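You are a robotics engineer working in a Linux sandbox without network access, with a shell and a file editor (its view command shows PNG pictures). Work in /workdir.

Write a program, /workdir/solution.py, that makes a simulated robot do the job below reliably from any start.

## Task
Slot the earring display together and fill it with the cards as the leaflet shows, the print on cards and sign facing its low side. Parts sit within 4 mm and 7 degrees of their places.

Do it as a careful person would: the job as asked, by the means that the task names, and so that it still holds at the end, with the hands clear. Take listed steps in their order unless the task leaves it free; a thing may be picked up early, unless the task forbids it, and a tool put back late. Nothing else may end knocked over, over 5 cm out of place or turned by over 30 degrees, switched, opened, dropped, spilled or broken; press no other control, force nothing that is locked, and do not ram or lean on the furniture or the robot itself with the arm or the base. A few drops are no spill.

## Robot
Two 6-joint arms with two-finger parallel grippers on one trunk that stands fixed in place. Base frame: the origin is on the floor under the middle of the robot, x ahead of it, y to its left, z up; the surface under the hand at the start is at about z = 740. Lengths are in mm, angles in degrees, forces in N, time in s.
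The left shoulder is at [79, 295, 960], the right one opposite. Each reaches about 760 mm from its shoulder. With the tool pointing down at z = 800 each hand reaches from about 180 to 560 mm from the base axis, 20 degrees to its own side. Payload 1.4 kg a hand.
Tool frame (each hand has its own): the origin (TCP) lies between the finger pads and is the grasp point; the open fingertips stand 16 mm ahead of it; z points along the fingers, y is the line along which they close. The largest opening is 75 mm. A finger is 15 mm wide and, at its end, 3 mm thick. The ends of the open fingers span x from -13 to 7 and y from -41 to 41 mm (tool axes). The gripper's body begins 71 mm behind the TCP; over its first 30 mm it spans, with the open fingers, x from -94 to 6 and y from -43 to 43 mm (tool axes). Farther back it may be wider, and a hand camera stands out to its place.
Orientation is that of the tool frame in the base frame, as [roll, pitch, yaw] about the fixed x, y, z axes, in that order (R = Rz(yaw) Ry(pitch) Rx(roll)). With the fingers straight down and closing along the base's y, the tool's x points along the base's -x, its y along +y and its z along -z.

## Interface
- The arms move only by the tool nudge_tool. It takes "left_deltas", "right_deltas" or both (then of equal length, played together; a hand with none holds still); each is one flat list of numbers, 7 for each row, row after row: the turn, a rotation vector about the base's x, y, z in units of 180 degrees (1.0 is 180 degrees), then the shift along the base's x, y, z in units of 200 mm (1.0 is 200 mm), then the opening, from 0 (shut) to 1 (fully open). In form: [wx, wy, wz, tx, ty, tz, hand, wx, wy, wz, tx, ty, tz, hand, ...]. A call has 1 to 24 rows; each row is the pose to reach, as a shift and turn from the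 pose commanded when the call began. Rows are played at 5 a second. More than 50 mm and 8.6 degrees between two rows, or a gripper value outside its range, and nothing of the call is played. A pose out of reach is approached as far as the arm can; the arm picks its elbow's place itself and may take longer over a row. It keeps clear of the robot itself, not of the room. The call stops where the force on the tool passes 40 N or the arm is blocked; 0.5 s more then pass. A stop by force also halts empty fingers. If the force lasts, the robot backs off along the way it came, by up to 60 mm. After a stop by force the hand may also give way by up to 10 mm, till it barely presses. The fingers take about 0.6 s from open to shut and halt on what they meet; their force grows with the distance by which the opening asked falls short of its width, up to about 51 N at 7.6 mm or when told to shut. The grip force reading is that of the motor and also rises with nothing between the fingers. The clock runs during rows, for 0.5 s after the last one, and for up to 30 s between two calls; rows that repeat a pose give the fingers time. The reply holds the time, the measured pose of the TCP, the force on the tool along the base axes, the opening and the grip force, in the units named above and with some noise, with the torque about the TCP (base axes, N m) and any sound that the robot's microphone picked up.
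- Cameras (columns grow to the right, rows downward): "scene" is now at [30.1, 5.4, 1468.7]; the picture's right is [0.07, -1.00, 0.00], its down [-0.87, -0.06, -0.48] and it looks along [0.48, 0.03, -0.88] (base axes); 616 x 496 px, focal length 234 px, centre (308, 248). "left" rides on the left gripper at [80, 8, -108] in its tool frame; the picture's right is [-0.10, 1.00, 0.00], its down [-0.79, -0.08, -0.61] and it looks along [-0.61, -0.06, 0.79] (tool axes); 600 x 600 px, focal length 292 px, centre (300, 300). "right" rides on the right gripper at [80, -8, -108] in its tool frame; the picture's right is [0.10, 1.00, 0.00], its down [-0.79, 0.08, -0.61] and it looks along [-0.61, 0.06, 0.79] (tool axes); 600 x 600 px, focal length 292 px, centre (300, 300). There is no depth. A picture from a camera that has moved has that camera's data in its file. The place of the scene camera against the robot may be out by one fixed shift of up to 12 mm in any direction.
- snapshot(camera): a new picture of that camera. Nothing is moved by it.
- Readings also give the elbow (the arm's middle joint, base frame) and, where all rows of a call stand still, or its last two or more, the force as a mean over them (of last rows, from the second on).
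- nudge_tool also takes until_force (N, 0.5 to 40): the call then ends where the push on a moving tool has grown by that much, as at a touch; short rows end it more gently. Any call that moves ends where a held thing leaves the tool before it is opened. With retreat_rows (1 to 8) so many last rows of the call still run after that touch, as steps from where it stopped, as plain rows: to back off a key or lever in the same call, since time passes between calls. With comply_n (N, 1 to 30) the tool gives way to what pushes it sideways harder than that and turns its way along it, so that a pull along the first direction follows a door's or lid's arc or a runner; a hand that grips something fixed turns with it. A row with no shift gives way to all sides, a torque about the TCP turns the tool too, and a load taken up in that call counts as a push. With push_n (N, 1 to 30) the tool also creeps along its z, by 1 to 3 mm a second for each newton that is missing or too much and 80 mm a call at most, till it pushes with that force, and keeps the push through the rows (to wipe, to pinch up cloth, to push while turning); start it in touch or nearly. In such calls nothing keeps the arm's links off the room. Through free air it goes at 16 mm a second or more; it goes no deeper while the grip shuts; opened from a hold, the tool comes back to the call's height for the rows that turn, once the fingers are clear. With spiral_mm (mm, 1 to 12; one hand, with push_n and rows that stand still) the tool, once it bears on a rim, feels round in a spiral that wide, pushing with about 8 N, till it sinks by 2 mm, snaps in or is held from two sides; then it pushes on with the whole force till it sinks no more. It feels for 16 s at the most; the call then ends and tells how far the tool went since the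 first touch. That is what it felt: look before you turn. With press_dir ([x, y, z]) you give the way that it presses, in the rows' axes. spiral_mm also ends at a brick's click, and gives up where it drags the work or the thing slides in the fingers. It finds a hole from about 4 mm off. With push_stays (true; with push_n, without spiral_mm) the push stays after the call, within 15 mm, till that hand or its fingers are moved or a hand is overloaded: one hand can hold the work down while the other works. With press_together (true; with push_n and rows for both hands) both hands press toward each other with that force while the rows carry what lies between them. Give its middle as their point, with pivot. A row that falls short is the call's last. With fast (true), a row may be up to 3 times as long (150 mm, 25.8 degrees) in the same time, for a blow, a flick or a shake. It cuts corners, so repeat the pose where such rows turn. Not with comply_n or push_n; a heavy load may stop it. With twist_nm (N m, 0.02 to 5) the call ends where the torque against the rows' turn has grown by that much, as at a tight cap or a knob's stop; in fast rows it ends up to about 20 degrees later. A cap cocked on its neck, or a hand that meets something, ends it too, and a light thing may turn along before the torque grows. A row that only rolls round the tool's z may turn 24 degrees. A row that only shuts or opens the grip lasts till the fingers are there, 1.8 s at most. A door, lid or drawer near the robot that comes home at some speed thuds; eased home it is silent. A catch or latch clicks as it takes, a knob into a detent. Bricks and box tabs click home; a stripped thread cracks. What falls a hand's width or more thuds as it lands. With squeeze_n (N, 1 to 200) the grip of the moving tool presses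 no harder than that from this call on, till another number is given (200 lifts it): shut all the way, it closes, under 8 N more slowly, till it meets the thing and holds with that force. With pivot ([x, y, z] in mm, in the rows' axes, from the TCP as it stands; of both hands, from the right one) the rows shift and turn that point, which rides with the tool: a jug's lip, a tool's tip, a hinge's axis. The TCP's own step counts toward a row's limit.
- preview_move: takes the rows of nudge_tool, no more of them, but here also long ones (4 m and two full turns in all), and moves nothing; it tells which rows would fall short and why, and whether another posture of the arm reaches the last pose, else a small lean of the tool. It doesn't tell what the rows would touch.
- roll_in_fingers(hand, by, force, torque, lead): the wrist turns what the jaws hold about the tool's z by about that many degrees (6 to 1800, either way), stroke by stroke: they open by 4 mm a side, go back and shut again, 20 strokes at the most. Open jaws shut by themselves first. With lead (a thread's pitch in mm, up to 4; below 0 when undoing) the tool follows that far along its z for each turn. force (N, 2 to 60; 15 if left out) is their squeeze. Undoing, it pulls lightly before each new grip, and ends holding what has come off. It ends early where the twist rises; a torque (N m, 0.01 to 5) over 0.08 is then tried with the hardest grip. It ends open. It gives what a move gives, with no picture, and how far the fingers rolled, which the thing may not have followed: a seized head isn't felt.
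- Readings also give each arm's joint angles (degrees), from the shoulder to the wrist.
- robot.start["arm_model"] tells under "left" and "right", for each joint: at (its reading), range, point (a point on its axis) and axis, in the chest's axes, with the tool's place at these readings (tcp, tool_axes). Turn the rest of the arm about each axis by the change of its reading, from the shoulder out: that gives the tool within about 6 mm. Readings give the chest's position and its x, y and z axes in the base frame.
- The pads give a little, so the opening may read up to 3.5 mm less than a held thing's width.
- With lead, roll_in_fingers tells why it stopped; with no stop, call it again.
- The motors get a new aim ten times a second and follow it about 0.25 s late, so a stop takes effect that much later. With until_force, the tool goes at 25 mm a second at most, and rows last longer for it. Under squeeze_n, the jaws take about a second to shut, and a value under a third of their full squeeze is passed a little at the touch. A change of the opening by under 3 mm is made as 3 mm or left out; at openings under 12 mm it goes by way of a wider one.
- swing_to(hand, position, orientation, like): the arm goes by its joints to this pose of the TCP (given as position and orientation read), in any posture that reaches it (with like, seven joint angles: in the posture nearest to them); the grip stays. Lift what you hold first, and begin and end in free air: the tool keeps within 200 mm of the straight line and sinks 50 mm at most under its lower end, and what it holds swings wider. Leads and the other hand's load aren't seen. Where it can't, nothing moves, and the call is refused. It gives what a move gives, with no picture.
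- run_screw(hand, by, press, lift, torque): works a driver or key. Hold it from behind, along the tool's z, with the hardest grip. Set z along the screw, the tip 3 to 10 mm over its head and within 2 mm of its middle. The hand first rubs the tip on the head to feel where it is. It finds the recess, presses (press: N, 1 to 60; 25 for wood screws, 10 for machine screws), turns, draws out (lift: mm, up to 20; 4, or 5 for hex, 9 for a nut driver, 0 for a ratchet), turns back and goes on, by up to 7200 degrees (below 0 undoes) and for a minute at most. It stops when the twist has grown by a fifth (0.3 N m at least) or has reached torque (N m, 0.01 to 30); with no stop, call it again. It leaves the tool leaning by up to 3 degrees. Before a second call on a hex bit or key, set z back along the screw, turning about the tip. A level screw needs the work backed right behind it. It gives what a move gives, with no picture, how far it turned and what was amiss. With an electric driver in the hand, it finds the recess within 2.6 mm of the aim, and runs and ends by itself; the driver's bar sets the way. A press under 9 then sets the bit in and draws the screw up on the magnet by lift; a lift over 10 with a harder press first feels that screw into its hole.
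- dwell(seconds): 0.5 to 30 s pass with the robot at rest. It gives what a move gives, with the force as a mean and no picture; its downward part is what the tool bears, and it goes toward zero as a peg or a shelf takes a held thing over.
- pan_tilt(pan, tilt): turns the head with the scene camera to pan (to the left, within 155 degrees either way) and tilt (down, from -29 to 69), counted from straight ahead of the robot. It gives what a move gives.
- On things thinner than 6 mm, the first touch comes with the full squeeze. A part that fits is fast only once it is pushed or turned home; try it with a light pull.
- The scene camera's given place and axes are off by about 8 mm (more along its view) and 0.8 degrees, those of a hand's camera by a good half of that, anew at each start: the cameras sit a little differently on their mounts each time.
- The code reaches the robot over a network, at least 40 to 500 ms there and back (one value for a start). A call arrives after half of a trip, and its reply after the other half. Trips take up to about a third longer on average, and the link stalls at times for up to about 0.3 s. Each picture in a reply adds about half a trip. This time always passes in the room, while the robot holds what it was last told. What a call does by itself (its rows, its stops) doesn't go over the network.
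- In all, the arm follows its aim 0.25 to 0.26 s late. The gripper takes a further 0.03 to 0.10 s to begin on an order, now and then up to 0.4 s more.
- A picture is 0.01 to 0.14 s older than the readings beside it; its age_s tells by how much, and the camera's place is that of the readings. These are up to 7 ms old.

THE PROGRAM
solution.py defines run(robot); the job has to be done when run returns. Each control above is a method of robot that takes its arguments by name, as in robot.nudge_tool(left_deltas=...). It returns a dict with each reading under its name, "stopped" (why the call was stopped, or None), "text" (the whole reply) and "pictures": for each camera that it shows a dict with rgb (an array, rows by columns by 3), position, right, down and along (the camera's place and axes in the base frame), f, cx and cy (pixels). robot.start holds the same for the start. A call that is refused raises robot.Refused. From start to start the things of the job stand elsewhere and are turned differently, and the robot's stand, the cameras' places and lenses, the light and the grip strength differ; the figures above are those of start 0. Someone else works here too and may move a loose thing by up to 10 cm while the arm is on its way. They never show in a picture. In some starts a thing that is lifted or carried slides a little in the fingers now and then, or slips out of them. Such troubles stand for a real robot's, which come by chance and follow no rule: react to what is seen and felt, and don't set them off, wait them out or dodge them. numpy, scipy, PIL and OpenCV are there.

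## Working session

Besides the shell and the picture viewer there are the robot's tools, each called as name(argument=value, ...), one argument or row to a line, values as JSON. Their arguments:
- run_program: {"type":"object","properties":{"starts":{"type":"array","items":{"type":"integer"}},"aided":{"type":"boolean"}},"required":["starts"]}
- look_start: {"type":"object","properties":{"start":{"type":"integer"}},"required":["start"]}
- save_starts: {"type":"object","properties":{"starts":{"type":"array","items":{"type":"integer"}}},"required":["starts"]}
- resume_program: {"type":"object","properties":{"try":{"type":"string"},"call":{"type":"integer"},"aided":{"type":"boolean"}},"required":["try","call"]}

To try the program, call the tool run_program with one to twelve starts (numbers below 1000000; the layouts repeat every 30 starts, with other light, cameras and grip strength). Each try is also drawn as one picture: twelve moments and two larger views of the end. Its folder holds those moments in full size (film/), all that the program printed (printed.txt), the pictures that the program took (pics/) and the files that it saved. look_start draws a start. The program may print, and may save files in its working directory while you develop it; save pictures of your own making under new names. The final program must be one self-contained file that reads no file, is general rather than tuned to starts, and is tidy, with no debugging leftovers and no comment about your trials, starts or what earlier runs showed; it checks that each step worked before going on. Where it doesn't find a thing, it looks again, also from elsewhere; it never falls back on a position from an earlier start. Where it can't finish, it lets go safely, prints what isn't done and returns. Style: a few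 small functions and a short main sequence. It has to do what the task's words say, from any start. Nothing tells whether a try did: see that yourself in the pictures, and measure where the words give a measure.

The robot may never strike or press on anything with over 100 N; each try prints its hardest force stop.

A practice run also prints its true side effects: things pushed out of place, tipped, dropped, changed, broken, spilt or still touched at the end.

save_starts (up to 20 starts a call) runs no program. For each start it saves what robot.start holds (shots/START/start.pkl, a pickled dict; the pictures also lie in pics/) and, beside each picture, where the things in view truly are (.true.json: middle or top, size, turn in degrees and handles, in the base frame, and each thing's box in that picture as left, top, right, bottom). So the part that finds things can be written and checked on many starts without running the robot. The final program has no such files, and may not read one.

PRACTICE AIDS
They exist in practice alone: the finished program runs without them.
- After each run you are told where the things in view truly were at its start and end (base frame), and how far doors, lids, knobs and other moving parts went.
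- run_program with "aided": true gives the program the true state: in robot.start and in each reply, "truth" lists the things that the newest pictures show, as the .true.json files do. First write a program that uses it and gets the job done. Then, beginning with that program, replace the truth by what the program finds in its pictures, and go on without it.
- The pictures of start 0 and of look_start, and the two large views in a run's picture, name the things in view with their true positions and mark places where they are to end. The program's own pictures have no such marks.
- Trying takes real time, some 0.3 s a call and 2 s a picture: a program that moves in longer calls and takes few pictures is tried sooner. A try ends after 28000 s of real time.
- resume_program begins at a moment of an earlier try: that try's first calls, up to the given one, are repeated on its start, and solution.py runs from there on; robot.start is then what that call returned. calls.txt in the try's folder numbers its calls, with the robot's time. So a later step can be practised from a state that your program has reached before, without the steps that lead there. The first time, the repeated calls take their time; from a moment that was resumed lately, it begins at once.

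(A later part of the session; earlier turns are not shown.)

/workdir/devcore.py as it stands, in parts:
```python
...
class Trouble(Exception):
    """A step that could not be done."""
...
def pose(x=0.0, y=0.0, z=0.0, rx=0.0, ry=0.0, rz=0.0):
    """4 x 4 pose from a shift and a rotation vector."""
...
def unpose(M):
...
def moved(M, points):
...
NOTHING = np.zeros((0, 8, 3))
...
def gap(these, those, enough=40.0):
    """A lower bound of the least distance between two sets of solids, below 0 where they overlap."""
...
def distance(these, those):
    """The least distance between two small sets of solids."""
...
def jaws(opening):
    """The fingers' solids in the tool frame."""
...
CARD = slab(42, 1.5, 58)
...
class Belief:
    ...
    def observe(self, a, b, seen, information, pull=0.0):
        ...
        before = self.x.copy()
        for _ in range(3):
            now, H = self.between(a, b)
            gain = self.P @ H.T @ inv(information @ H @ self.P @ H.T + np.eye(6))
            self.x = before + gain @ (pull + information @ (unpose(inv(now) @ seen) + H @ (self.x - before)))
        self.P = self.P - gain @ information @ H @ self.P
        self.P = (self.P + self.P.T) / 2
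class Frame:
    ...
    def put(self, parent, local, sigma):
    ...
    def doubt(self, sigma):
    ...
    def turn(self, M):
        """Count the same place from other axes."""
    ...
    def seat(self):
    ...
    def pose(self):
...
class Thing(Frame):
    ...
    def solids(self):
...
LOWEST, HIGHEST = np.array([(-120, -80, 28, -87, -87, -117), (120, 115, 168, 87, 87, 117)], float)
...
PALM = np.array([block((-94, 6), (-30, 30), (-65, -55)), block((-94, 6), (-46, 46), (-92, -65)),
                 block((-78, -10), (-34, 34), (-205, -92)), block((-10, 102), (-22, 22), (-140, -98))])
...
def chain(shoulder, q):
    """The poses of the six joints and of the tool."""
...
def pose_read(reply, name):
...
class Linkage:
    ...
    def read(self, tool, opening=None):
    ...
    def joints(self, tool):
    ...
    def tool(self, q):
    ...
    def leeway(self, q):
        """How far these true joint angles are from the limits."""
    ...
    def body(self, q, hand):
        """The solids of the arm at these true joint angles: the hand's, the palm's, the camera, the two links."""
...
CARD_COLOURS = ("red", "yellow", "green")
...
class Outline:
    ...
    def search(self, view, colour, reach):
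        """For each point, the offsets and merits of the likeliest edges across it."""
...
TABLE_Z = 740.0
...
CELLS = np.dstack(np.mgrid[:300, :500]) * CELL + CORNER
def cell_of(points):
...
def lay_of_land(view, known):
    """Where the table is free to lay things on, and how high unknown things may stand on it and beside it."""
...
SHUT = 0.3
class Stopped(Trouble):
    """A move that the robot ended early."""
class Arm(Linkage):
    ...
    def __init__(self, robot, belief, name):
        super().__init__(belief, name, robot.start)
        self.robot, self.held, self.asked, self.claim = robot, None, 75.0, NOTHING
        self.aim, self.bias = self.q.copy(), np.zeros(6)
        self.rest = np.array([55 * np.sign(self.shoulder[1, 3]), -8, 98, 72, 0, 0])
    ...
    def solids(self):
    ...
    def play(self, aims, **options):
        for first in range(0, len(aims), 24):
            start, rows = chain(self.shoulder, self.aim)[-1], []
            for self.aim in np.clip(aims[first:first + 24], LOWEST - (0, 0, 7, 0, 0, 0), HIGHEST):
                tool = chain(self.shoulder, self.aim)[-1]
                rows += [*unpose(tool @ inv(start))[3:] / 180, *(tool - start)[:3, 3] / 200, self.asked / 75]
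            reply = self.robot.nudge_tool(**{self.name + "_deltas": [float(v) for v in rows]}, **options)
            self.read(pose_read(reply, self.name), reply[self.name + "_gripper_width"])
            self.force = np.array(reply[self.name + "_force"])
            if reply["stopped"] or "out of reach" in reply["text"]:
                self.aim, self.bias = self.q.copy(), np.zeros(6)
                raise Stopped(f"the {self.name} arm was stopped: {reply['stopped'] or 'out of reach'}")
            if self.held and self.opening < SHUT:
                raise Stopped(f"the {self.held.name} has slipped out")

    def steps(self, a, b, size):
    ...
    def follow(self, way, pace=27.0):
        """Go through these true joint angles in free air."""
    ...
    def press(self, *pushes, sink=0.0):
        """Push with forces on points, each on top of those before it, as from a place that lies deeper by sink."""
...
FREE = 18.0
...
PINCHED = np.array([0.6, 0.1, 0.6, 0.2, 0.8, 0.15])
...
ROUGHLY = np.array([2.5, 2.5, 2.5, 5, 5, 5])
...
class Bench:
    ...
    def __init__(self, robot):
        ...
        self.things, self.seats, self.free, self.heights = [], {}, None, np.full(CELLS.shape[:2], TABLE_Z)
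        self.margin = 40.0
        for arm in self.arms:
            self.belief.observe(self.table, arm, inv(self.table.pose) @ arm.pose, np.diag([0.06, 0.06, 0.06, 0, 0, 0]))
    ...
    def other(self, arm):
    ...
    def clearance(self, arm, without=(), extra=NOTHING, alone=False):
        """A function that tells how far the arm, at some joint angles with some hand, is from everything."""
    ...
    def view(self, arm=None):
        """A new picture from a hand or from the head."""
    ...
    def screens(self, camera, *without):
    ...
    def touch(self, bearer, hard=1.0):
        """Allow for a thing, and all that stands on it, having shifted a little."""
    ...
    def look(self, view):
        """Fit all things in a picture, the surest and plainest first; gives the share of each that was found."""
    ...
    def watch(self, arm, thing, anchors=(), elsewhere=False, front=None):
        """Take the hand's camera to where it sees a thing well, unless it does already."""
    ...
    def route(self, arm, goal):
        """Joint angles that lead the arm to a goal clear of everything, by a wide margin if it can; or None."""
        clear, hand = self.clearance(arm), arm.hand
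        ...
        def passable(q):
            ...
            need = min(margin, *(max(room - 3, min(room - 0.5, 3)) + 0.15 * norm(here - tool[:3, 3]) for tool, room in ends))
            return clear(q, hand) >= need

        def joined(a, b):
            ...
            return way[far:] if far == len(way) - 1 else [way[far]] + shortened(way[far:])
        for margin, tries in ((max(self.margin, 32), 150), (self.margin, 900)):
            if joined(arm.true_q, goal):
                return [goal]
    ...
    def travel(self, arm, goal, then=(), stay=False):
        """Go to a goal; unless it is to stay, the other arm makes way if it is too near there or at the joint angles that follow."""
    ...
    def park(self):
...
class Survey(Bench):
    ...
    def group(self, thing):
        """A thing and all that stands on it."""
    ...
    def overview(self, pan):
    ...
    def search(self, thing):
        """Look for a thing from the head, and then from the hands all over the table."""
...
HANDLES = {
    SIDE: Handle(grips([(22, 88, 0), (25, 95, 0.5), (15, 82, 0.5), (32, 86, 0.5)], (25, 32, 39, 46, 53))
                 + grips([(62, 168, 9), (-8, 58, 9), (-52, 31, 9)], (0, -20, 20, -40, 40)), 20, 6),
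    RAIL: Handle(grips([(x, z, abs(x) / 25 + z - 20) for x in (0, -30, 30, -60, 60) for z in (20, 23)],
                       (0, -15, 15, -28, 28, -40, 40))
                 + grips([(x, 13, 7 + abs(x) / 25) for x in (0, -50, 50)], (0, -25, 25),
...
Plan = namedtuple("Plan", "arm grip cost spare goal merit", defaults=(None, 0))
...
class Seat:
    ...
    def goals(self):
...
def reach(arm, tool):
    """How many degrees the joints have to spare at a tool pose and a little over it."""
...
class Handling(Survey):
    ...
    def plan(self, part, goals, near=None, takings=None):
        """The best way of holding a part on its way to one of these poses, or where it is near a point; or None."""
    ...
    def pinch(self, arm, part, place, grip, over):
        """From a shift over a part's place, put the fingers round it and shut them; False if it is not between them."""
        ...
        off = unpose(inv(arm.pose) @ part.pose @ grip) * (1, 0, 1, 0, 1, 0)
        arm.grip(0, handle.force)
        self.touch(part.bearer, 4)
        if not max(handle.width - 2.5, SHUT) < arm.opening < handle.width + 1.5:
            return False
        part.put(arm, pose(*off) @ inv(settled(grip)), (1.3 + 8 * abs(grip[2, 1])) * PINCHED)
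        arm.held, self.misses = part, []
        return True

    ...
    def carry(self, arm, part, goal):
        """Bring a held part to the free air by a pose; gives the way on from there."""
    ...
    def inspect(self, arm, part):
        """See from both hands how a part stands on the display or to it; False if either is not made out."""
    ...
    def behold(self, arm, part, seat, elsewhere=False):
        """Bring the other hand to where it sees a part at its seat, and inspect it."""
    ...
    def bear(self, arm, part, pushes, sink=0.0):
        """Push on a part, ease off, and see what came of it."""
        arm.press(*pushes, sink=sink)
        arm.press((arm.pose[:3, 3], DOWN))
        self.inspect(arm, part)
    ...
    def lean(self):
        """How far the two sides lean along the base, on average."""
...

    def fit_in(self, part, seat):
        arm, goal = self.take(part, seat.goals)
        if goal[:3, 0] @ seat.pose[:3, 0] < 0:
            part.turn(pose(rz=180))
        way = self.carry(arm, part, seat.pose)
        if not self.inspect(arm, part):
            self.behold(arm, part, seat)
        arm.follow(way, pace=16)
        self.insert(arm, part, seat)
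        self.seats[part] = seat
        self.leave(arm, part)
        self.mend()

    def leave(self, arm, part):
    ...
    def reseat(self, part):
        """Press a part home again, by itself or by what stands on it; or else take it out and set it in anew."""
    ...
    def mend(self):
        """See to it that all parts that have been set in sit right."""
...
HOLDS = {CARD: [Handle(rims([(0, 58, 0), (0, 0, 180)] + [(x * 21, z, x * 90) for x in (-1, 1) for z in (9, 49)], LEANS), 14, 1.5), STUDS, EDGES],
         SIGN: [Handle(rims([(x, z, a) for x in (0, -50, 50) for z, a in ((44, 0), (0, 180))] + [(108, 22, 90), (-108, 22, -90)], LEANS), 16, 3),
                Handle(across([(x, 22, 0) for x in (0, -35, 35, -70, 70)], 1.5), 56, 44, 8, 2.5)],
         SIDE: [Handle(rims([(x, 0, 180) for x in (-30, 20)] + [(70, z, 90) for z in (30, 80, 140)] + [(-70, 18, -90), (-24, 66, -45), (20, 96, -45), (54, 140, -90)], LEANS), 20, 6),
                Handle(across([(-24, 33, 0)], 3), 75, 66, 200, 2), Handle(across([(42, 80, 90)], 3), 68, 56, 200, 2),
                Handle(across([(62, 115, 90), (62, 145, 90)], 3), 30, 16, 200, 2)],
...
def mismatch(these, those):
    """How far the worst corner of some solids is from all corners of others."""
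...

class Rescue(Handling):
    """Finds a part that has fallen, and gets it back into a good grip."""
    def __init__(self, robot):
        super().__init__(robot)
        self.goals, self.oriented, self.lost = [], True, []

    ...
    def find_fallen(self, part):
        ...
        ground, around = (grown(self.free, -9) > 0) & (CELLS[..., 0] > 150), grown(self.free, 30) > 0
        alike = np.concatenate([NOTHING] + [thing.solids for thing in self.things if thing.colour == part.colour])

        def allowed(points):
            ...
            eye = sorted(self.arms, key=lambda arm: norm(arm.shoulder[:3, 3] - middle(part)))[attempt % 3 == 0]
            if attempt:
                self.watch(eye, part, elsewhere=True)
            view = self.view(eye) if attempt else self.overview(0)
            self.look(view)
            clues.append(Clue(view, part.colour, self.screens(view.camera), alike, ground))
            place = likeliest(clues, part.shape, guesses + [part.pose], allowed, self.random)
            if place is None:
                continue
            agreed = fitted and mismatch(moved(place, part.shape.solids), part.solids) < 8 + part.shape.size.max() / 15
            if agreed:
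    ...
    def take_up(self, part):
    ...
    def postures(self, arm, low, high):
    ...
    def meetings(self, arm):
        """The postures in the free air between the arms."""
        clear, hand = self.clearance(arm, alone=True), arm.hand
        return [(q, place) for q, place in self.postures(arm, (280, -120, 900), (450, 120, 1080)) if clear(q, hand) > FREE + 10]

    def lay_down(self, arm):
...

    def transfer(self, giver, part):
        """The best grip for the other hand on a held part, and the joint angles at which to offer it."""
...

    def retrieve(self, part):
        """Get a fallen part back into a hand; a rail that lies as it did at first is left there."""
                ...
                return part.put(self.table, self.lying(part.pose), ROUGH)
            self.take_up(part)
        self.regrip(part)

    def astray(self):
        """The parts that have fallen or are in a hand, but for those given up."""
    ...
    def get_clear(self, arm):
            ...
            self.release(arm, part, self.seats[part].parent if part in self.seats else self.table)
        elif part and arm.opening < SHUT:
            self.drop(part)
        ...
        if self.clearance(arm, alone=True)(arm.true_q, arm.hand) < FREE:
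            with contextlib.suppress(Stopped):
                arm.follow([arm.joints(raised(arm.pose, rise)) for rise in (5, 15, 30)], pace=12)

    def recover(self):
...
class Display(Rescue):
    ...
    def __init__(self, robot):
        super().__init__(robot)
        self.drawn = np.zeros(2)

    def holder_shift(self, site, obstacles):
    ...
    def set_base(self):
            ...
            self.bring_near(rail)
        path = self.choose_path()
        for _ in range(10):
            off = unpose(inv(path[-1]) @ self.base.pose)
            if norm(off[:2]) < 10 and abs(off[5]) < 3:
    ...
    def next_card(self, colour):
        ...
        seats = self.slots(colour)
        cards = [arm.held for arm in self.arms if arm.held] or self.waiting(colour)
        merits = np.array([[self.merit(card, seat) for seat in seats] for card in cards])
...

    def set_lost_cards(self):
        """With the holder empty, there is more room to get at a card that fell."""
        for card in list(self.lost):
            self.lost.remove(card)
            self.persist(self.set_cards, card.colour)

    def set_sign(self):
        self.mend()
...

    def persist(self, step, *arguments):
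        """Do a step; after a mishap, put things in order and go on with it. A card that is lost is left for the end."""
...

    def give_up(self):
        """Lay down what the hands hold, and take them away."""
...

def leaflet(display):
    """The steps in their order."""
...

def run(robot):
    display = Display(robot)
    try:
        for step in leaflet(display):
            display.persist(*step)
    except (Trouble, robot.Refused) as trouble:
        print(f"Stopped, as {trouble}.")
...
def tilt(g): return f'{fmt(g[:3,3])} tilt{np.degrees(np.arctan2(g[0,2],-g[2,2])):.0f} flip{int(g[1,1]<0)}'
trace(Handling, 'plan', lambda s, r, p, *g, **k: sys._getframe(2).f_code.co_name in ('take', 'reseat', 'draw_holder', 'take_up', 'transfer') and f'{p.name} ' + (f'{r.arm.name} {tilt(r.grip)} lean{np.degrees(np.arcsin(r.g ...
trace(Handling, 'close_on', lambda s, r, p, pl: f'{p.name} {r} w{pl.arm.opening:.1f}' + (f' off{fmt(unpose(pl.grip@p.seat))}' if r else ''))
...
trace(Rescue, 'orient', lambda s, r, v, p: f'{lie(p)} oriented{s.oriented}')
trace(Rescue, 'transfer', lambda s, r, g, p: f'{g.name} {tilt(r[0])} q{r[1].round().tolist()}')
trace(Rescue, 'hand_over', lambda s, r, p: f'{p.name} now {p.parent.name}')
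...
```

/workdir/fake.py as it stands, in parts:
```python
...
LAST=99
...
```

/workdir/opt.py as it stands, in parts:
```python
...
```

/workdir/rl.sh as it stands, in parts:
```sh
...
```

```bash
cd /workdir && cat > dg.py <<'E'
import sys, glob
from devcore import *
run=sys.argv[1]; a,b=int(sys.argv[2]),int(sys.argv[3])
for f in sorted(glob.glob(f'runs/{run}/look*.z')):
    n=int(f[-6:-2])
    if a<=n<=b:
        d,who,pic = loads(open(f,'rb').read(), type('Fake',(),{'n':0,'t':0})())
        for arm in d.arms:
            if arm.held: print(n, who, arm.name, tilt(inv(arm.held.seat)), 'tcp', fmt(arm.pose[:3,3]), 'gap to other', round(gap(d.left.solids, d.right.solids, 200)))
E
python3 dg.py 035_start12 620 645; cat src/p6_survey.py | sed -n 60,122p
```

```text
623 right left [-0.0 0.0 59.2] tilt-1 flip0 tcp [389.4 13.8 904.9] gap to other 68
624 left left [7.0 -0.1 51.7] tilt-14 flip0 tcp [389.8 13.6 905.3] gap to other 68
626 right left [7.7 0.0 51.8] tilt-14 flip0 tcp [389.7 13.1 900.1] gap to other 65
627 left left [7.7 -0.0 52.0] tilt-14 flip0 tcp [389.5 13.2 899.9] gap to other 65
638 scene left [7.7 -0.0 51.9] tilt-14 flip0 tcp [212.8 520.2 1041.4] gap to other 200
641 left left [7.7 0.0 52.0] tilt-14 flip0 tcp [312.3 79.5 1007.5] gap to other 200
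644 right left [7.4 0.5 52.9] tilt-15 flip0 tcp [312.6 79.7 1007.9] gap to other 60
    def overview(self, pan):
        self.park()
        self.robot.pan_tilt(pan=pan, tilt=60)
        self.head.doubt((1, 1, 1, 0.1, 0.1, 0.1))
        return self.view()

    def search(self, thing):
        """Look for a thing from the head, and then from the hands all over the table."""
        if any(self.locate(self.overview(pan), thing) for pan in (0, 20, -20)):
            return
        for x, y in SPOTS:
            arm, dummy = self.arms[y < 0], Thing("table", RAIL, None, self.table, pose(x, y, rz=90), [0] * 6)
            self.watch(arm, dummy)
            view = self.view(arm)
            self.look(view)
            if self.locate(view, thing):
                return
        raise Trouble(f"the {thing.name} is nowhere to be seen")

    def confirm(self, arm, thing):
        """Is a thing on the table still where it was? If not, find it."""
        thing.doubt(2 * LYING)
        view = self.view(arm)
        if (self.look(view)[thing] or 0) > 0.4:
            return True
        if not self.locate(view, thing):
            self.search(thing)
        return False

    def tints(self, view):
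        """For each card, how much of each colour the picture shows on its upper part."""
        eye, solids, tints = view.camera.pose[:3, 3], self.screens(view.camera, *self.cards), []
        for card in self.cards:
            points = moved(card.pose, np.mgrid[-15:16:5, :1, 42:55:4].reshape(3, -1).T)
            pixels = view.project(moved(inv(view.camera.pose), points))
            others = np.concatenate([solids] + [c.solids for c in self.cards if c is not card])
            seen = ~hidden(eye, points, others) & (abs(pixels - view.centre) < view.centre).all(1)
            area = abs(unit(eye - points) @ card.pose[:3, 1]) * (view.f / norm(eye - points, axis=1)) ** 2
            tints.append([likeness(view.at(pixels[None])[0], colour) @ (seen * area) for colour in CARD_COLOURS])
        return np.array(tints)

    def survey(self):
        overview = self.overview(0)
        for thing in (self.base, self.stand, self.holder):
            if not self.locate(overview, thing):
                self.search(thing)
        missing = [rail for rail in self.rails if not self.locate(overview, rail)]
        self.free, self.heights = lay_of_land(overview, self.solids()[1:])
        tints = self.tints(overview)
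        for arm, holder in zip(self.arms, (self.holder, self.stand)):
            for thing in (holder, self.base, holder, self.base):
                self.watch(arm, thing, elsewhere=True)
                view = self.view(arm)
                self.look(view)
                tints += self.tints(view)
            self.park()
        for card, column in zip(self.cards, linear_sum_assignment(np.repeat(-unit(tints), 3, 1))[1]):
            card.colour = CARD_COLOURS[column // 3]
            card.name = card.colour + " card"
        self.margin = FREE
        for rail in missing:
            self.search(rail)
        self.free, self.heights = lay_of_land(self.overview(0), self.solids()[1:])
```

```bash
cd /workdir && cp -r src src_035 && head -12 src/p1_geometry.py && sed -n 150,200p dev.py && cat fin.py | head -20 && grep -n "leaflet\|persist" fake.py e7.py | head; ./rl.sh 035_start2 150 | head -20; grep -n -B8 "FUSE" runs/035_start2/log.txt | tail -12 | cut -c1-170; grep -A3 FUSE runs/035_start2/log.txt | tail -4 | cut -c1-200
```

```text
"""Slots the earring display together and fills it with its cards.

Every thing is a shape whose place is held in one Kalman filter, together with the errors of the
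arms and cameras. Each picture corrects the filter where the shapes' edges are found in it.
Lengths are in mm, angles in degrees.
"""
import contextlib
import itertools
from collections import namedtuple

import cv2
import numpy as np
        while k < min(len(steps), STOP):
            log('STEP', k, steps[k][0].__name__, 'call', rob.n, 't', rob.t, 'real', int(time.time() - t0), 'cpu', int(time.process_time()))
            d.persist(*steps[k]); k += 1
            open(f'ck{k:02d}.z', 'wb').write(dumps((d, k, rob.n)))
        if EXTRA: EXTRA(d)
        print('done', k, 't', int(rob.t), 'real', int(time.time() - t0), d.undone() if k > 9 else '')
    except Exception as e:
        log(traceback.format_exc()); print('FAILED in', k, repr(e)[:200])
        open('ckfail.z', 'wb').write(dumps((d, k, rob.n)))
        if isinstance(e, (Trouble, robot.Refused)): log('GIVE UP'); d.give_up()
# fin.py RUN : believed final errors against the base (centre mm, angle deg)
from devcore import *
import devcore,glob
devcore.LOGF=open('/dev/null','w')
for f in sorted(glob.glob(f'runs/{int(sys.argv[1]):03d}_*/ck10.z')):
    d,k,n=loads(open(f,'rb').read());W={}
    for p,s in d.seats.items():
        M=inv(d.base.pose)@p.pose
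        if p.shape is SIDE: I=s.place
        elif p.shape is SIGN: I=PLACES[2]
        else:
            r=p if p.shape is RAIL else s.parent;y,z=NOTCHES[d.rails.index(r)];I=pose(0,y,SIDE_Z+z)
            if p.shape is CARD: I=I@s.place
        c=pose(z=p.shape.size[2]/2);o=unpose(inv(I@c)@M@c);k=p.name.split()[-1]
        W[k]=np.maximum(W.get(k,0),[norm(o[:3]),norm(o[3:])])
    print(f[5:16],' '.join(f'{k}{fmt(v)}' for k,v in W.items()),'rolls',fmt([d.seats[r].offset(r)[3] for r in d.rails]),'cards',fmt([d.seats[c].offset(c)[3] for c in d.seats if c.shape is CARD]))
fake.py:44:    for f,*a in leaflet(d)[1:LAST]:
[0] [1] [2] [3]   FUSE rail 202
  TROUBLE the left : INJECTED slip
R190   TROUBLE the rail has fallen out of sight
R220   TROUBLE the rail has fallen out of sight
R251   TROUBLE the rail has fallen out of sight
R282   TROUBLE the rail has fallen out of sight
R312   TROUBLE the rail has fallen out of sight
R343  369 t1060 find_fallen rail mid[618.1 413.3 748.7] x[1.4 9.9 -0.0] y[-9.9 1.4 -0.1] z[-0.1 0.0 10.0] orientedTrue
  FUSE rail 102
  TROUBLE the left : INJECTED slip
R384   TROUBLE no way to look at the rail
    self.find_fallen(part)
  File "solution.py", line 1714, in find_fallen
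GIVE UP
137- 185 t435 close_on rail True w17.3 off[0.0 -0.0 1.2 0.0 0.0 -0.0]
138:  FUSE rail 202
--
271- 369 t1060 raking ease13.0 [373.2 311.6 88.2] None
272- 369 t1060 plan rail left [0.0 0.0 20.0] tilt15 flip0 lean0
273- 373 t1081 go right n2 q[-55, -8, 98, 72, 0, 0]
274- 375 t1091 go left n2 q[1, 23, 122, 35, 15, -87]
275- 376 t1091 look left holder75 rail80 rail76 rail82
276- 378 t1093 look left holder76 rail73 rail73 rail81
277- 379 t1096 hover left n1 [0.5 -0.0 -0.5 -0.1 0.2 0.3]
278- 381 t1099 close_on rail True w17.3 off[-0.9 0.0 -0.2 0.0 0.0 0.0]
279:  FUSE rail 102
  FUSE rail 102
   STOPPED 384 INJECTED slip [325.4 307.4 862.1]
  TROUBLE the left arm was stopped: INJECTED slip
  RECOVER 384 None
```

```bash
cd /workdir && sed -n 138,141p runs/035_start2/log.txt | cut -c1-200; cat dm.py | head -20; cat > dm2.py <<'E'
import sys
from devcore import *
d,_,_ = loads(open(sys.argv[1],'rb').read(), type('Fake',(),{'n':0,'t':0})())
img = np.zeros(d.free.shape+(3,),np.uint8); img[d.free>0]=(90,90,90); img[d.heights>TABLE_Z+5]=(0,0,120)
print(CELLS[0,0], CELLS[-1,-1], CELLS.shape)
for t in d.things:
    for s in t.solids:
        c=np.array(cell_of(s)).T
        cv2.fillConvexPoly(img, cv2.convexHull(c[:,::-1].astype(np.int32)), (0,255,255))
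for a in d.arms:
    c=cell_of(a.tool(a.rest)[None,:3,3]); cv2.circle(img,(int(c[1][0]),int(c[0][0])),3,(255,0,0),-1)
for p in sys.argv[2:]:
    c=cell_of(np.array([eval(p)],float)); cv2.circle(img,(int(c[1][0]),int(c[0][0])),3,(0,255,0),-1)
cv2.imwrite('v/a.png', cv2.resize(img[::-1,::-1],None,fx=2,fy=2,interpolation=0))
E
python3 dm2.py runs/035_start2/ckr190.z
```

```text
  FUSE rail 202
 188 t448 go right n2 q[-55, -8, 98, 72, 0, 0]
   STOPPED 190 INJECTED slip [335.5 249.8 914.1]
  TROUBLE the left arm was stopped: INJECTED slip
# dm.py RUN_start : draw the free map of a failed run
from devcore import *
def dmap(d,extra=()):
    im=np.zeros(d.free.shape+(3,),np.uint8);im[d.free]=(90,140,90);im[...,2]=np.maximum(im[...,2],np.clip(d.heights-740,0,255).astype(np.uint8))
    for S,c in [(d.solids(),(255,255,255))]+[(e,(0,255,255)) for e in extra]:
        for s in S: cv2.polylines(im,[cv2.convexHull(((s[:,:2]-CORNER)/CELL)[:,::-1].round().astype(np.int32))],True,c)
    return cv2.resize(im[:230][::-1,::-1],None,fx=1.6,fy=1.6)
if __name__=='__main__':
    cv2.imwrite('v/a.png',np.vstack([dmap(loads(open(f'runs/{a}/ckfail.z','rb').read())[0]) for a in sys.argv[1:]]))
[  90. -750.] [987. 747.] (300, 500, 2)
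```

```bash
cd /workdir && python3 dm2.py runs/035_start2/ckr190.z "335,250,0" >/dev/null; ls runs/035_start2 | grep -v look | head -20; ls runs/035_start2/film | head -20; python3 - <<'E'
import cv2, numpy as np, glob
a=cv2.imread('/workdir/v/a.png'); f=sorted(glob.glob('/workdir/runs/035_start2/film/*'))[-1]; b=cv2.imread(f)
a=cv2.resize(a,None,fx=.7,fy=.7); b=cv2.resize(b,(int(b.shape[1]*a.shape[0]/b.shape[0]),a.shape[0])); cv2.imwrite('/workdir/v/a.png',np.hstack([a,b]))
E
```

```text
calls.txt
ck01.z
ck02.z
ck03.z
ckfail.z
ckr190.z
ckr220.z
ckr251.z
ckr282.z
ckr312.z
ckr343.z
ckr384.z
film
film.png
log.txt
pics
printed.txt
solution.py
00_0s.png
01_48s.png
02_125s.png
03_181s.png
04_288s.png
05_448s.png
06_609s.png
07_726s.png
08_849s.png
09_906s.png
10_1060s.png
11_1155s.png
```

View /workdir/v/a.png

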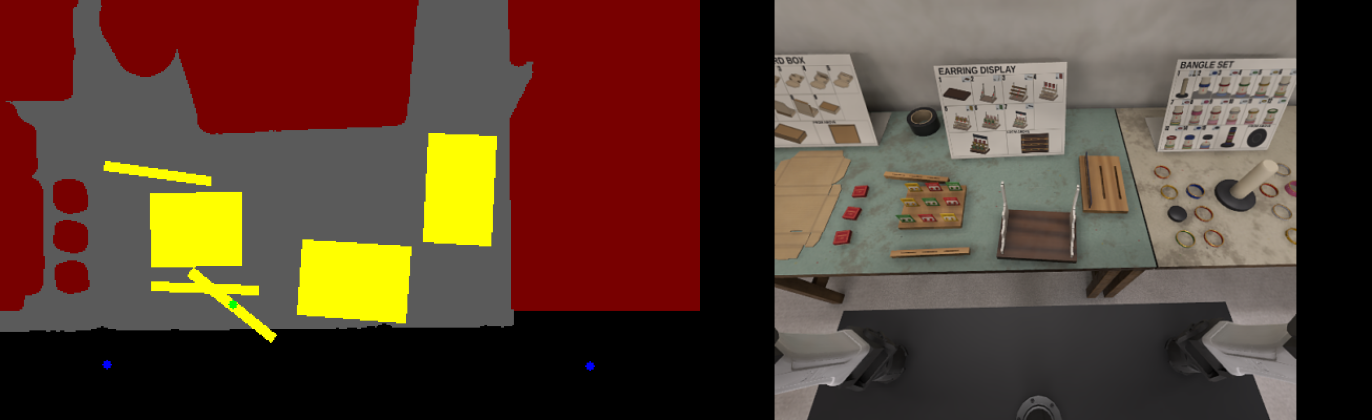

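```bash
cd /workdir
cat > ed.py <<'E'
from sub import sub
sub(1,"import itertools\n","import itertools\nimport re\n")
# ---- arm
sub(4,'''        self.robot, self.held, self.asked, self.claim = robot, None, 75.0, NOTHING
''','''        self.robot, self.held, self.asked, self.claim, self.empty = robot, None, 75.0, NOTHING, 0.0
''')
sub(4,'''            start, rows = chain(self.shoulder, self.aim)[-1], []
            for self.aim in np.clip(aims[first:first + 24], LOWEST - (0, 0, 7, 0, 0, 0), HIGHEST):
                tool = chain(self.shoulder, self.aim)[-1]
                rows += [*unpose(tool @ inv(start))[3:] / 180, *(tool - start)[:3, 3] / 200, self.asked / 75]
            reply = self.robot.nudge_tool(**{self.name + "_deltas": [float(v) for v in rows]}, **options)
            self.read(pose_read(reply, self.name), reply[self.name + "_gripper_width"])
            self.force = np.array(reply[self.name + "_force"])
            if reply["stopped"] or "out of reach" in reply["text"]:
                self.aim, self.bias = self.q.copy(), np.zeros(6)
                raise Stopped(f"the {self.name} arm was stopped: {reply['stopped'] or 'out of reach'}")
            if self.held and self.opening < SHUT:
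                raise Stopped(f"the {self.held.name} has slipped out")
''','''            played = [self.aim, *np.clip(aims[first:first + 24], LOWEST - (0, 0, 7, 0, 0, 0), HIGHEST)]
            tools = [chain(self.shoulder, aim)[-1] for aim in played]
            rows = [(*unpose(tool @ inv(tools[0]))[3:] / 180, *(tool - tools[0])[:3, 3] / 200, self.asked / 75) for tool in tools[1:]]
            reply = self.robot.nudge_tool(**{self.name + "_deltas": np.ravel(rows).tolist()}, **options)
            self.read(pose_read(reply, self.name), reply[self.name + "_gripper_width"])
            self.aim, self.force = played[-1], np.array(reply[self.name + "_force"])
            if reply["stopped"]:
                self.aim, self.bias = self.q.copy(), np.zeros(6)
                raise Stopped(f"the {self.name} arm was stopped: {reply['stopped']}")
            if short := re.search(r"out of reach.*row (\\d+):.*short by ([\\d.]+) mm", reply["text"]):
                row = min(int(short[1]), len(rows))
                share = min(float(short[2]) / max(norm((tools[row] - tools[row - 1])[:3, 3]), 1), 1)
                self.aim = played[row] + share * (played[row - 1] - played[row])
                raise Stopped(f"the {self.name} arm cannot go that far")
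            if self.held and self.opening < self.empty:
                raise Stopped(f"the {self.held.name} has slipped out")
''')
# ---- bench
sub(5,'''        self.margin = 40.0
''','''        self.margin, self.edge = 40.0, 0.0
''')
sub(5,'''        """Joint angles that lead the arm to a goal clear of everything, by a wide margin if it can; or None."""''',
'''        """Joint angles that lead the arm to a goal clear of everything, by a wide margin and with its load over the table if it can; or None."""''')
sub(5,'''            return clear(q, hand) >= need
''','''            return here[0] > min(edge + 90, *(tool[0, 3] - 8 for tool, _ in ends)) and clear(q, hand) >= need
''')
sub(5,'''        for margin, tries in ((max(self.margin, 32), 150), (self.margin, 900)):
''','''        wide = max(self.margin, 32)
        for margin, edge, tries in [(wide, self.edge, 150)] * bool(arm.held) + [(wide, -999, 150), (self.margin, -999, 900)]:
''')
sub(6,'''            self.search(rail)
        self.free, self.heights = lay_of_land(self.overview(0), self.solids()[1:])''','''            self.search(rail)
        self.free, self.heights = lay_of_land(self.overview(0), self.solids()[1:])
        self.edge = np.percentile(CELLS[self.free, 0], 1)''')
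# ---- handling
sub(7,'''        arm.grip(0, handle.force)
        self.touch(part.bearer, 4)
''','''        try:
            arm.grip(0, handle.force)
        except Stopped:  # the other hand may lose the part to this one
            arm.grip(0, handle.force)
        self.touch(part.bearer, 4)
''')
sub(7,'''        arm.held, self.misses = part, []
''','''        arm.held, arm.empty, self.misses = part, max(handle.width - 4, SHUT), []
''')
sub(7,'''        arm.press(*pushes, sink=sink)
        arm.press((arm''','''        with contextlib.suppress(Stopped):
            arm.press(*pushes, sink=sink)
        arm.press((arm''')
sub(7,'''    def fit_in(self, part, seat):
        arm, goal = self.take(part, seat.goals)
        if goal[:3, 0] @ seat.pose[:3, 0] < 0:
            part.turn(pose(rz=180))
        way = self.carry(arm, part, seat.pose)
        if not self.inspect(arm, part):
            self.behold(arm, part, seat)
        arm.follow(way, pace=16)
''','''    def fit_in(self, part, seat):
        """Take a part to its seat, anew if it has slid in the fingers on the way, and set it in."""
        for _ in range(3):
            arm, goal = self.take(part, seat.goals)
            if goal[:3, 0] @ seat.pose[:3, 0] < 0:
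                part.turn(pose(rz=180))
            way, grip = self.carry(arm, part, seat.pose), part.seat
            if not self.inspect(arm, part):
                self.behold(arm, part, seat)
            if (abs(unpose(inv(part.seat) @ grip)) < 5).all():
                break
        arm.follow(way, pace=16)
''')
# ---- rescue
sub(8,'''        self.goals, self.oriented, self.lost = [], True, []''','''        self.goals, self.oriented, self.lost = {}, True, []''')
sub(8,'''        alike = np.concatenate([NOTHING] + [thing.solids for thing in self.things if thing.colour == part.colour])
''','''        alike = [thing.solids for thing in self.things if thing.colour == part.colour]
''')
sub(8,'''            if attempt:
                self.watch(eye, part, elsewhere=True)
''','''            with contextlib.suppress(Trouble):
                if attempt:
                    self.watch(eye, part, elsewhere=True)
''')
sub(8,"self.screens(view.camera), alike, ground))","self.screens(view.camera), np.concatenate([NOTHING, *alike]), ground))")
sub(8,'''            if place is None:
                continue
''','''            if place is None or any(mismatch(moved(place, part.shape.solids), solids) < 6 for solids in alike):
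                continue
''')
sub(8,'''        """The postures in the free air between the arms."""
        clear, hand = self.clearance(arm, alone=True), arm.hand
        return [(q, place) for q, place in self.postures(arm, (280, -120, 900), (450, 120, 1080)) if clear(q, hand) > FREE + 10]
''','''        """The postures in the free air between the arms, over the table."""
        clear, hand, nearest = self.clearance(arm, alone=True), arm.hand, max(self.edge + 60, 280)
        return [(q, place) for q, place in self.postures(arm, (nearest, -120, 900), (nearest + 150, 120, 1080)) if clear(q, hand) > FREE + 10]
''')
a=open('src/p8_rescue.py').read(); i=a.index("    def transfer("); j=a.index("    def retrieve(")
a=a[:i]+'''    def finals(self, arm, part):
        """The grips with which an arm can bring a part to its goal, the best first."""
        with handled(part, HANDLES[part.shape]):
            plans = [self.plan(part, self.goals[part], takings=[Plan(arm, grip, cost, 12)]) for cost, grip in part.handle.grips]
        return [plan.grip for plan in sorted(filter(None, plans), key=lambda plan: -plan.merit)]

    def next_holds(self, giver, part):
        """Holds for the other hand: first those that take a part to its goal, then those that leave the giver such a one."""
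        good, finals = HANDLES[part.shape], self.finals(giver, part)
        rim = HOLDS[part.shape][0]

        def free(grip):
            return elbow_room(grip, good.opening, inv(part.seat), giver.opening + 10)
        yield from ((good, grip) for grip in self.finals(self.other(giver), part) if free(grip) > 5)
        holds = [(room - cost, handle, grip) for handle in (good, rim) for cost, grip in handle.grips
                 if abs(grip[2, 1]) + abs(grip[0, 1]) < 0.01 and (room := min(free(grip), 12)) > 5]
        merits = [merit + max((min(elbow_room(final, good.opening, grip, good.opening), 12) * 3 for final in finals[::1 + len(finals) // 6]), default=0)
                  + self.random.random() for merit, _, grip in holds]
        yield from (holds[k][1:] for k in np.argsort(merits)[::-1])

    def transfer(self, giver, part):
        """The hold for the other hand on a held part, and the joint angles at which to offer it."""
        taker, hand = self.other(giver), np.concatenate([jaws(HANDLES[part.shape].opening), PALM])
        meetings, clear = self.meetings(giver), self.clearance(taker, alone=True)
        for handle, grip in self.next_holds(giver, part):
            best = 0, None
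            for q, place in meetings:
                ends = [taker.joints(place @ grip @ pose(z=-back)) for back in (0, 70)]
                merit = min(*map(taker.leeway, ends), giver.leeway(q), 25) - norm(q - giver.true_q) / 40
                if merit > best[0] and min(clear(end, hand) for end in ends) > FREE:
                    bodies = taker.body(ends[0], NOTHING), giver.body(q, NOTHING)
                    apart = min(gap(bodies[0][-2:], bodies[1], 60), gap(bodies[0], bodies[1][-2:], 60))
                    best = max(best, (merit - (60 - apart) / 3 if apart > 25 else 0, q), key=lambda b: b[0])
            if best[1] is not None:
                return handle, grip, best[1]
        raise Trouble(f"the {part.name} cannot be handed over")

    def hand_over(self, part):
        """Pass a part to the other hand."""
        giver, taker, former = part.parent, self.other(part.parent), part.handle
        self.show(giver, part)
        handle, grip, offer = self.transfer(giver, part)
        self.travel(giver, offer)
        taker.grip(handle.opening)
        self.travel(taker, taker.joints(part.pose @ grip @ pose(z=-70)), stay=True)
        for back in (45, 24):
            part.doubt(ROUGHLY / 4)
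            for eye in (giver, taker):
                self.look(self.view(eye))
            taker.follow([taker.joints(part.pose @ grip @ pose(z=-back))], pace=12)
        self.look(self.view(taker))
        with handled(part, handle):
            taken = self.pinch(taker, part, part.pose, grip, -20 * (part.pose @ grip)[:3, 2])
        leaving, part.handle = (giver, handle) if taken else (taker, former)
        leaving.held = None
        leaving.grip(max(former.opening, handle.opening))
        leaving.follow([leaving.joints(leaving.pose @ pose(z=-back)) for back in range(10, 71, 15)], pace=12)
        self.travel(leaving, leaving.rest, stay=True)
        part.doubt(3 * PINCHED)

    def regrip(self, part):
        """Get a held part into a grip with which it can go to its goal."""
        for _ in range(5):
            if part.handle is HANDLES[part.shape] and self.plan(part, self.goals[part]):
                return
            self.hand_over(part)
        raise Trouble(f"there is no good grip on the {part.name}")

    def take(self, part, goals):
        self.goals[part] = goals()
        if part.parent in self.arms:
            self.regrip(part)
        return super().take(part, goals)

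'''+a[j:]
open('src/p8_rescue.py','w').write(a)
sub(8,'''class Rescue(Handling):''','''def elbow_room(grip, opening, other, width):
    """The room between a hand that comes to a grip on a part and a hand that holds it by another."""
    coming, holding = (np.concatenate([jaws(wide), PALM]) for wide in (opening, width))
    return min(distance(moved(grip @ pose(z=-back), coming), moved(other, holding)) for back in (0, 30, 60))


@contextlib.contextmanager
def handled(part, handle):
    """Count a part as held in another way for a while."""
    former, part.handle = part.handle, handle
    try:
        yield
    finally:
        part.handle = former


class Rescue(Handling):''')
sub(8,"        elif part and arm.opening < SHUT:","        elif part and arm.opening < arm.empty:")
# ---- job
sub(9,'''        self.drawn = np.zeros(2)
''','''        self.drawn, self.site = np.zeros(2), None
''')
sub(9,'''        path = self.choose_path()
        for _ in range(10):
            off =''','''        path = self.site is not None and self.path_to(self.site) or self.choose_path()
        for _ in range(10):
            self.site = path[-1]
            off =''')
sub(9,'''        for _ in range(3):
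            if abs(self.lean()) > 0.9:
                self.reseat(self.rails[0])
                self.mend()
''','''        for _ in range(3):
            if abs(self.lean()) > 0.9 and len(self.group(self.holder)) > len(self.cards):
                self.reseat(self.rails[0])
                self.mend()
''')
sub(9,'''    def set_lost_cards(self):
        """With the holder empty, there is more room to get at a card that fell."""
        for card in list(self.lost):
            self.lost.remove(card)
            self.persist(self.set_cards, card.colour)

''','')
a=open('src/p9_job.py').read(); i=a.index("    def persist("); j=a.index("    def give_up(")
a=a[:i]+'''    def build(self):
        """The steps after the base, in their order; each does what is left of it."""
        self.set_sides()
        self.set_rails()
        for colour in CARD_COLOURS:
            self.set_cards(colour)
        if self.lost:
            self.lost = []
            raise Trouble("a card is missing")
        self.set_sign()
        self.check()

    def persist(self, step):
        """Do a step; after a mishap, put things in order and go on with it.

        A fallen card that cannot be got at is left till the holder is empty, when there is more room.
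        """
        mishaps, progress = 0, len(self.seats)
        while True:
            try:
                if mishaps:
                    self.recover()
                return step()
            except Trouble:
                mishaps, progress = 1 if len(self.seats) > progress else mishaps + 1, max(progress, len(self.seats))
                cards = [part for part in self.astray() if part.shape is CARD and part.parent is self.floor]
                if mishaps > 5 and cards and len(self.group(self.holder)) > 1:
                    self.lost, mishaps = self.lost + cards, 1
                if mishaps > 8:
                    raise

'''+a[j:]
i=a.index("def leaflet("); j=a.index("def run(")
a=a[:i]+a[j:]
a=a.replace('''        for step in leaflet(display):
            display.persist(*step)
''','''        for step in (display.survey, display.set_base, display.build):
            display.persist(step)
''')
open('src/p9_job.py','w').write(a)
# ---- dev
sub('dev.py',"trace(Rescue, 'transfer', lambda s, r, g, p: f'{g.name} {tilt(r[0])} q{r[1].round().tolist()}')","trace(Rescue, 'transfer', lambda s, r, g, p: f'{g.name} good{r[0] is HANDLES[p.shape]} {tilt(r[1])} q{r[2].round().tolist()}')")
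sub('dev.py',"'take_up', 'transfer')","'take_up')")
a=open('dev.py').read(); i=a.index("def run(robot):")
a=a[:i]+'''T0 = time.time(); DONE = [0]
class Halt(Exception): pass
def stepper(name, number):
    f = getattr(Display, name)
    def g(s, *a):
        k = number + (CARD_COLOURS.index(a[0]) if a else 0)
        if k >= STOP: raise Halt
        if k >= DONE[0]: log('STEP', k, name, 'call', s.robot.n, 't', s.robot.t, 'real', int(time.time() - T0), 'cpu', int(time.process_time()))
        f(s, *a)
        if k >= DONE[0]: DONE[0] = k + 1; open(f'ck{k + 1:02d}.z', 'wb').write(dumps((s, k + 1, s.robot.n)))
    setattr(Display, name, g)
for _k, _n in ((0, 'survey'), (1, 'set_base'), (2, 'set_sides'), (3, 'set_rails'), (4, 'set_cards'), (8, 'set_sign'), (9, 'check')): stepper(_n, _k)
def run(robot):
    rob = Rob(robot); d = Display(rob)
    try:
        for step in (d.survey, d.set_base, d.build): d.persist(step)
        print('done t', int(rob.t), 'real', int(time.time() - T0), d.undone())
    except Halt:
        if EXTRA: EXTRA(d)
    except Exception as e:
        log(traceback.format_exc()); print('FAILED in', DONE[0], repr(e)[:200])
        open('ckfail.z', 'wb').write(dumps((d, DONE[0], rob.n)))
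        if isinstance(e, (Trouble, robot.Refused)): log('GIVE UP'); d.give_up()
'''
open('dev.py','w').write(a)
E
python3 ed.py && cat mk.sh build.py && sed -n 30,60p fake.py; cat devcore.py | head -5
```

```text
#!/bin/bash
# mk.sh "STOP=1" ...
cd /workdir; printf '%s\n' "$@" > opt.py; python3 build.py dev.py opt.py; cat core.py dev.py > devcore.py; python3 -c "import solution"
import glob,sys
core=''.join(open(f).read() for f in sorted(glob.glob('/workdir/src/p*.py')))
open('/workdir/core.py','w').write(core)
if len(sys.argv)>1:
    open('/workdir/solution.py','w').write(core if sys.argv[1]=='final' else core+''.join(open('/workdir/'+f).read() for f in sys.argv[1:]))
    cs=get('earring card');H=P(cs[0]);c=np.mean([t['centre'] for t in cs],0);H[:2,3]=c[:2];assert len(cs)==9
    rails=get('rail')+[dict(centre=[171,-57],yaw=-89)]
    for t,M in zip([d.base,d.stand,d.holder]+d.rails,[P(get('base')[0]),P(max(get('stepped'),key=lambda t:t['centre'][1]),90),H@pose(0,3.4)]+[P(r) for r in rails]):
        t.put(d.table,M,LYING);d.things+=d.group(t)
    for c in d.cards: c.colour=min(cs,key=lambda t:norm(c.pose[:2,3]-t['centre'][:2]))['name'].split()[0];c.name=c.colour+' card'
    p=S['pictures']['scene'];d.head.local=camera_read(p);ys=d.stand.pose[1,3]
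    free,H=lay_of_land(View(p,d.head),np.concatenate([d.solids()[1:],d.left.solids,d.right.solids]))
    broad=grown(grown(free,-25),25)>0;front=np.median(CELLS[broad.argmax(0),0,0][broad.any(0)&(abs(CELLS[0,:,1])<450)]);front=min(front,min(t.solids[...,0].min() for t in d.things)-5);log('front',front)
    box=(CELLS[...,0]>=front)&(CELLS[...,0]<max(560,d.base.solids[...,0].max()+10))&(CELLS[...,1]>ys-130)&(CELLS[...,1]<d.holder.pose[1,3]+220)
    free[CELLS[...,1]<ys-130]=False;d.free=free|box;d.heights=np.where(box,740,np.minimum(H,np.where(CELLS[...,0]<600,800,1040)));d.margin=FREE;d.park();return d
def minj(L):
    return sorted(int(l.split()[1]) for l in L.split('\n') if l.startswith('J3'))[:4]
def one(st):
    devcore.LOGF=open(f'v/fake{st}.txt','w');d=make(st);t0=time.process_time();fails=[]
    for f,*a in leaflet(d)[1:LAST]:
        name=f.__name__;log('STEP',name)
        try: f(*a)
        except Trouble as e:
            fails.append(f'{name}: {e}');open(f'v/fake{st}.z','wb').write(dumps(d.__dict__))
            if 'card' not in name or any(x.held for x in d.arms): break
    L=open(f'v/fake{st}.txt').read()
    return f"{st} site{fmt(unpose(d.base.pose)[[0,1,5]])} t{d.robot.t:.0f} cpu{time.process_time()-t0:.0f} hauls{L.count('hauling')} aside{L.count('close_on rail')-3} cards{L.count('card True')} drawn{fmt(d.drawn)} minJ3 {minj(L)} {fails}"
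LAST=99
if __name__=='__main__':
    with Pool(2) as p:
        for r in p.imap(one,[int(a) for a in sys.argv[1:]] or range(30)): print(r,flush=True)
"""Slots the earring display together and fills it with its cards.

Every thing is a shape whose place is held in one Kalman filter, together with the errors of the
arms and cameras. Each picture corrects the filter where the shapes' edges are found in it.
Lengths are in mm, angles in degrees.
```

```bash
cd /workdir && cat > ed.py <<'E'
from sub import sub
sub(8,'''            self.take_up(part)
        self.regrip(part)
''','''            self.take_up(part)
        if part in self.goals:
            self.regrip(part)
''')
sub(9,"cards = [arm.held for arm in self.arms if arm.held] or self.waiting(colour)","cards = [card for card in self.waiting(colour) if card.parent in self.arms] or self.waiting(colour)")
sub('fake.py',"for f,*a in leaflet(d)[1:LAST]:","for f,*a in ([(d.set_base,),(d.set_sides,),(d.set_rails,)]+[(d.set_cards,c) for c in CARD_COLOURS]+[(d.set_sign,),(d.check,)])[:LAST]:")
sub('fake.py',"name=f.__name__;","name=str(a and 'card');")
sub('fake.py',"d.margin=FREE;d.park()","d.margin=FREE;d.edge=front;d.park()")
E
python3 ed.py; ./mk.sh STOP=99; cat > dt.py <<'E'
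# dt.py ckfile : offline chain of hand-overs
import sys, time
from devcore import *
import devcore
devcore.LOGF=sys.stdout
d,_,_ = loads(open(sys.argv[1],'rb').read(), type('Fake',(),{'n':0,'t':0})())
arm = next(a for a in d.arms if a.held); part = arm.held
if not isinstance(d.goals, dict): d.goals={part:d.goals}; d.edge=np.percentile(CELLS[d.free,0],1)
print('edge',d.edge, part.name, arm.name, tilt(inv(part.seat)))
for k in range(4):
    if part.handle is HANDLES[part.shape] and d.plan(part, d.goals[part]): print('OK'); break
    t=time.process_time(); handle, grip, q = d.transfer(arm, part)
    other=d.other(arm); arm.held=None; other.held=part; part.put(other, inv(grip), PINCHED); part.handle=handle; other.opening=handle.width; arm=other
E
for f in 035_start12/ckr644.z 035_start20/ckr690.z 035_start1/ckr1124.z 035_start1/ckr1006.z; do OMP_NUM_THREADS=1 python3 dt.py runs/$f 2>&1 | cut -c1-160| tail -6; done
```

```text
edge 291.0 yellow card left [8.6 0.4 52.5] tilt-14 flip0
 0 t0 transfer left goodFalse [-23.0 0.0 9.0] tilt90 flip1 q[-36.0, 7.0, 134.0, -39.0, -10.0, -95.0] cpu3
 0 t0 transfer right goodTrue [0.0 0.0 59.0] tilt0 flip0 q[36.0, 8.0, 145.0, -58.0, -5.0, 99.0]
OK
edge 243.0 yellow card left [-0.2 -0.0 59.9] tilt-10 flip0
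 0 t0 transfer left goodFalse [0.0 0.0 -2.0] tilt180 flip1 q[-6.0, -27.0, 133.0, 17.0, -70.0, 22.0]
 0 t0 transfer right goodTrue [0.0 0.0 59.0] tilt38 flip0 q[-1.0, 3.0, 143.0, -51.0, 56.0, 77.0]
OK
edge 240.0 sign right [-25.2 0.0 41.8] tilt12 flip0
 0 t0 transfer right goodFalse [110.0 0.0 22.0] tilt-90 flip1 q[43.0, -0.0, 140.0, -51.0, 20.0, -65.0] cpu5
 0 t0 transfer left goodTrue [0.0 0.0 42.0] tilt-24 flip1 q[-48.0, -17.0, 128.0, 23.0, 26.0, 31.0]
OK
edge 240.0 sign right [0.0 -0.0 42.4] tilt36 flip1
 0 t0 transfer right goodFalse [-50.0 0.0 -2.0] tilt-180 flip0 q[15.0, -25.0, 145.0, -19.0, 40.0, -55.0] cpu5
 0 t0 transfer left goodTrue [0.0 0.0 42.0] tilt-24 flip1 q[3.0, -0.0, 148.0, -64.0, -65.0, -78.0]
OK
```

```bash
cd /workdir && ./rl.sh 035_start9 130 | head -16; ./rl.sh 035_start6 130 | tail -32 | head -24; ls runs/035_start9/look* | sed 's/.*look//; s/.z//' | awk '$1>430 && $1<520' | tr '\n' ' '
```

```text
[0] [1] [2] [3] rs rs [4]   FUSE red card 201
  TROUBLE the left : INJECTED slip
R367   TROUBLE the red card has fallen out of sight
R396   TROUBLE the red card has fallen out of sight
R425   TROUBLE the red card has fallen out of sight
R456   TROUBLE the red card has fallen out of sight
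R486   TROUBLE the red card has fallen out of sight
R517  535 t1233 pinch red card left False w3.9/1.5 F[0.2 0.1 0.9]
 545 t1246 pinch red card left False w3.1/1.5 F[-0.4 -0.1 0.9]
 555 t1264 pinch red card left False w4.4/1.5 F[-0.3 0.4 1.2]
 566 t1278 pinch red card left False w4.2/1.5 F[1.0 0.5 1.8]
  TROUBLE the red card could not be taken
R568  583 t1310 pinch red card left False w3.9/1.5 F[0.8 -1.3 0.8]
 594 t1330 pinch red card left False w4.7/1.5 F[-0.9 0.2 0.1]
 604 t1347 pinch red card left False w4.4/1.5 F[2.4 0.6 -0.2]
 615 t1361 pinch red card left False w3.9/1.5 F[-1.1 0.7 0.1]
  TROUBLE the left : INJECTED slip
R1270  1286 t2539 find_fallen yellow card mid[510.1 248.4 757.5] x[-2.1 -9.8 0.1] y[0.2 -0.1 -10.0] z[9.8 -2.1 0.2] orientedTrue
 1295 t2556 pinch yellow card left True w26.2/27 F[2.5 -0.2 3.2]
 1302 t2579 transfer left [0.0 0.0 59.0] tilt-0 flip1 q[-45.0, 12.0, 82.0, 46.0, 8.0, 39.0]
 1318 t2609 pinch yellow card right True w0.8/1.5 F[0.1 -0.9 0.6]
 1322 t2622 hand_over yellow card now right
 1376 t2704 pinch yellow card right False w0.0/1.5 F[0.6 -0.6 1.0]
[6] rs [7] R1599  1619 t3114 find_fallen red card mid[419.4 65.1 746.2] x[-2.8 -9.6 0.2] y[0.1 0.2 10.0] z[-9.6 2.8 0.0] orientedFalse
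  TROUBLE the red card has fallen out of reach
R1619  1634 t3152 find_fallen red card mid[419.3 63.8 745.0] x[-2.8 -9.6 0.1] y[-0.0 0.1 10.0] z[-9.6 2.8 -0.0] orientedFalse
  TROUBLE the red card has fallen out of reach
R1634  1659 t3228 find_fallen red card mid[419.2 64.8 745.8] x[-2.7 -9.6 -0.1] y[0.0 -0.1 10.0] z[-9.6 2.7 0.0] orientedFalse
  TROUBLE the red card has fallen out of reach
R1659  1677 t3283 find_fallen red card mid[419.2 65.3 745.9] x[-2.8 -9.6 0.2] y[0.1 0.2 10.0] z[-9.6 2.8 0.0] orientedFalse
  TROUBLE the red card has fallen out of reach
R1677  1693 t3325 find_fallen red card mid[418.8 65.0 746.3] x[-2.7 -9.6 0.2] y[0.3 0.2 10.0] z[-9.6 2.7 0.2] orientedFalse
  TROUBLE the red card has fallen out of reach
R1693  1717 t3402 find_fallen red card mid[418.8 64.8 745.7] x[2.7 9.6 -0.1] y[-0.0 0.1 10.0] z[9.6 -2.7 0.0] orientedFalse
  TROUBLE the red card has fallen out of reach
R1717 [8]   FUSE sign 147
  TROUBLE the right : INJECTED slip
R1736  1749 t3477 find_fallen sign mid[528.5 -313.0 741.9] x[-9.9 -1.7 0.0] y[-0.0 0.0 10.0] z[-1.7 9.9 -0.0] orientedFalse
 1760 t3504 pinch sign right True w43.5/44 F[2.0 -0.7 5.1]
 1767 t3525 transfer right [-50.0 0.0 42.0] tilt-0 flip1 q[12.0, 20.0, 104.0, 42.0, 60.0, -25.0]
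0434 0436 0438 0441 0444 0446 0449 0452 0454 0456 0463 0465 0468 0470 0474 0477 0480 0482 0484 0486 0494 0496 0499 0502 0506 0508 0510 0512 0514 0517 
```

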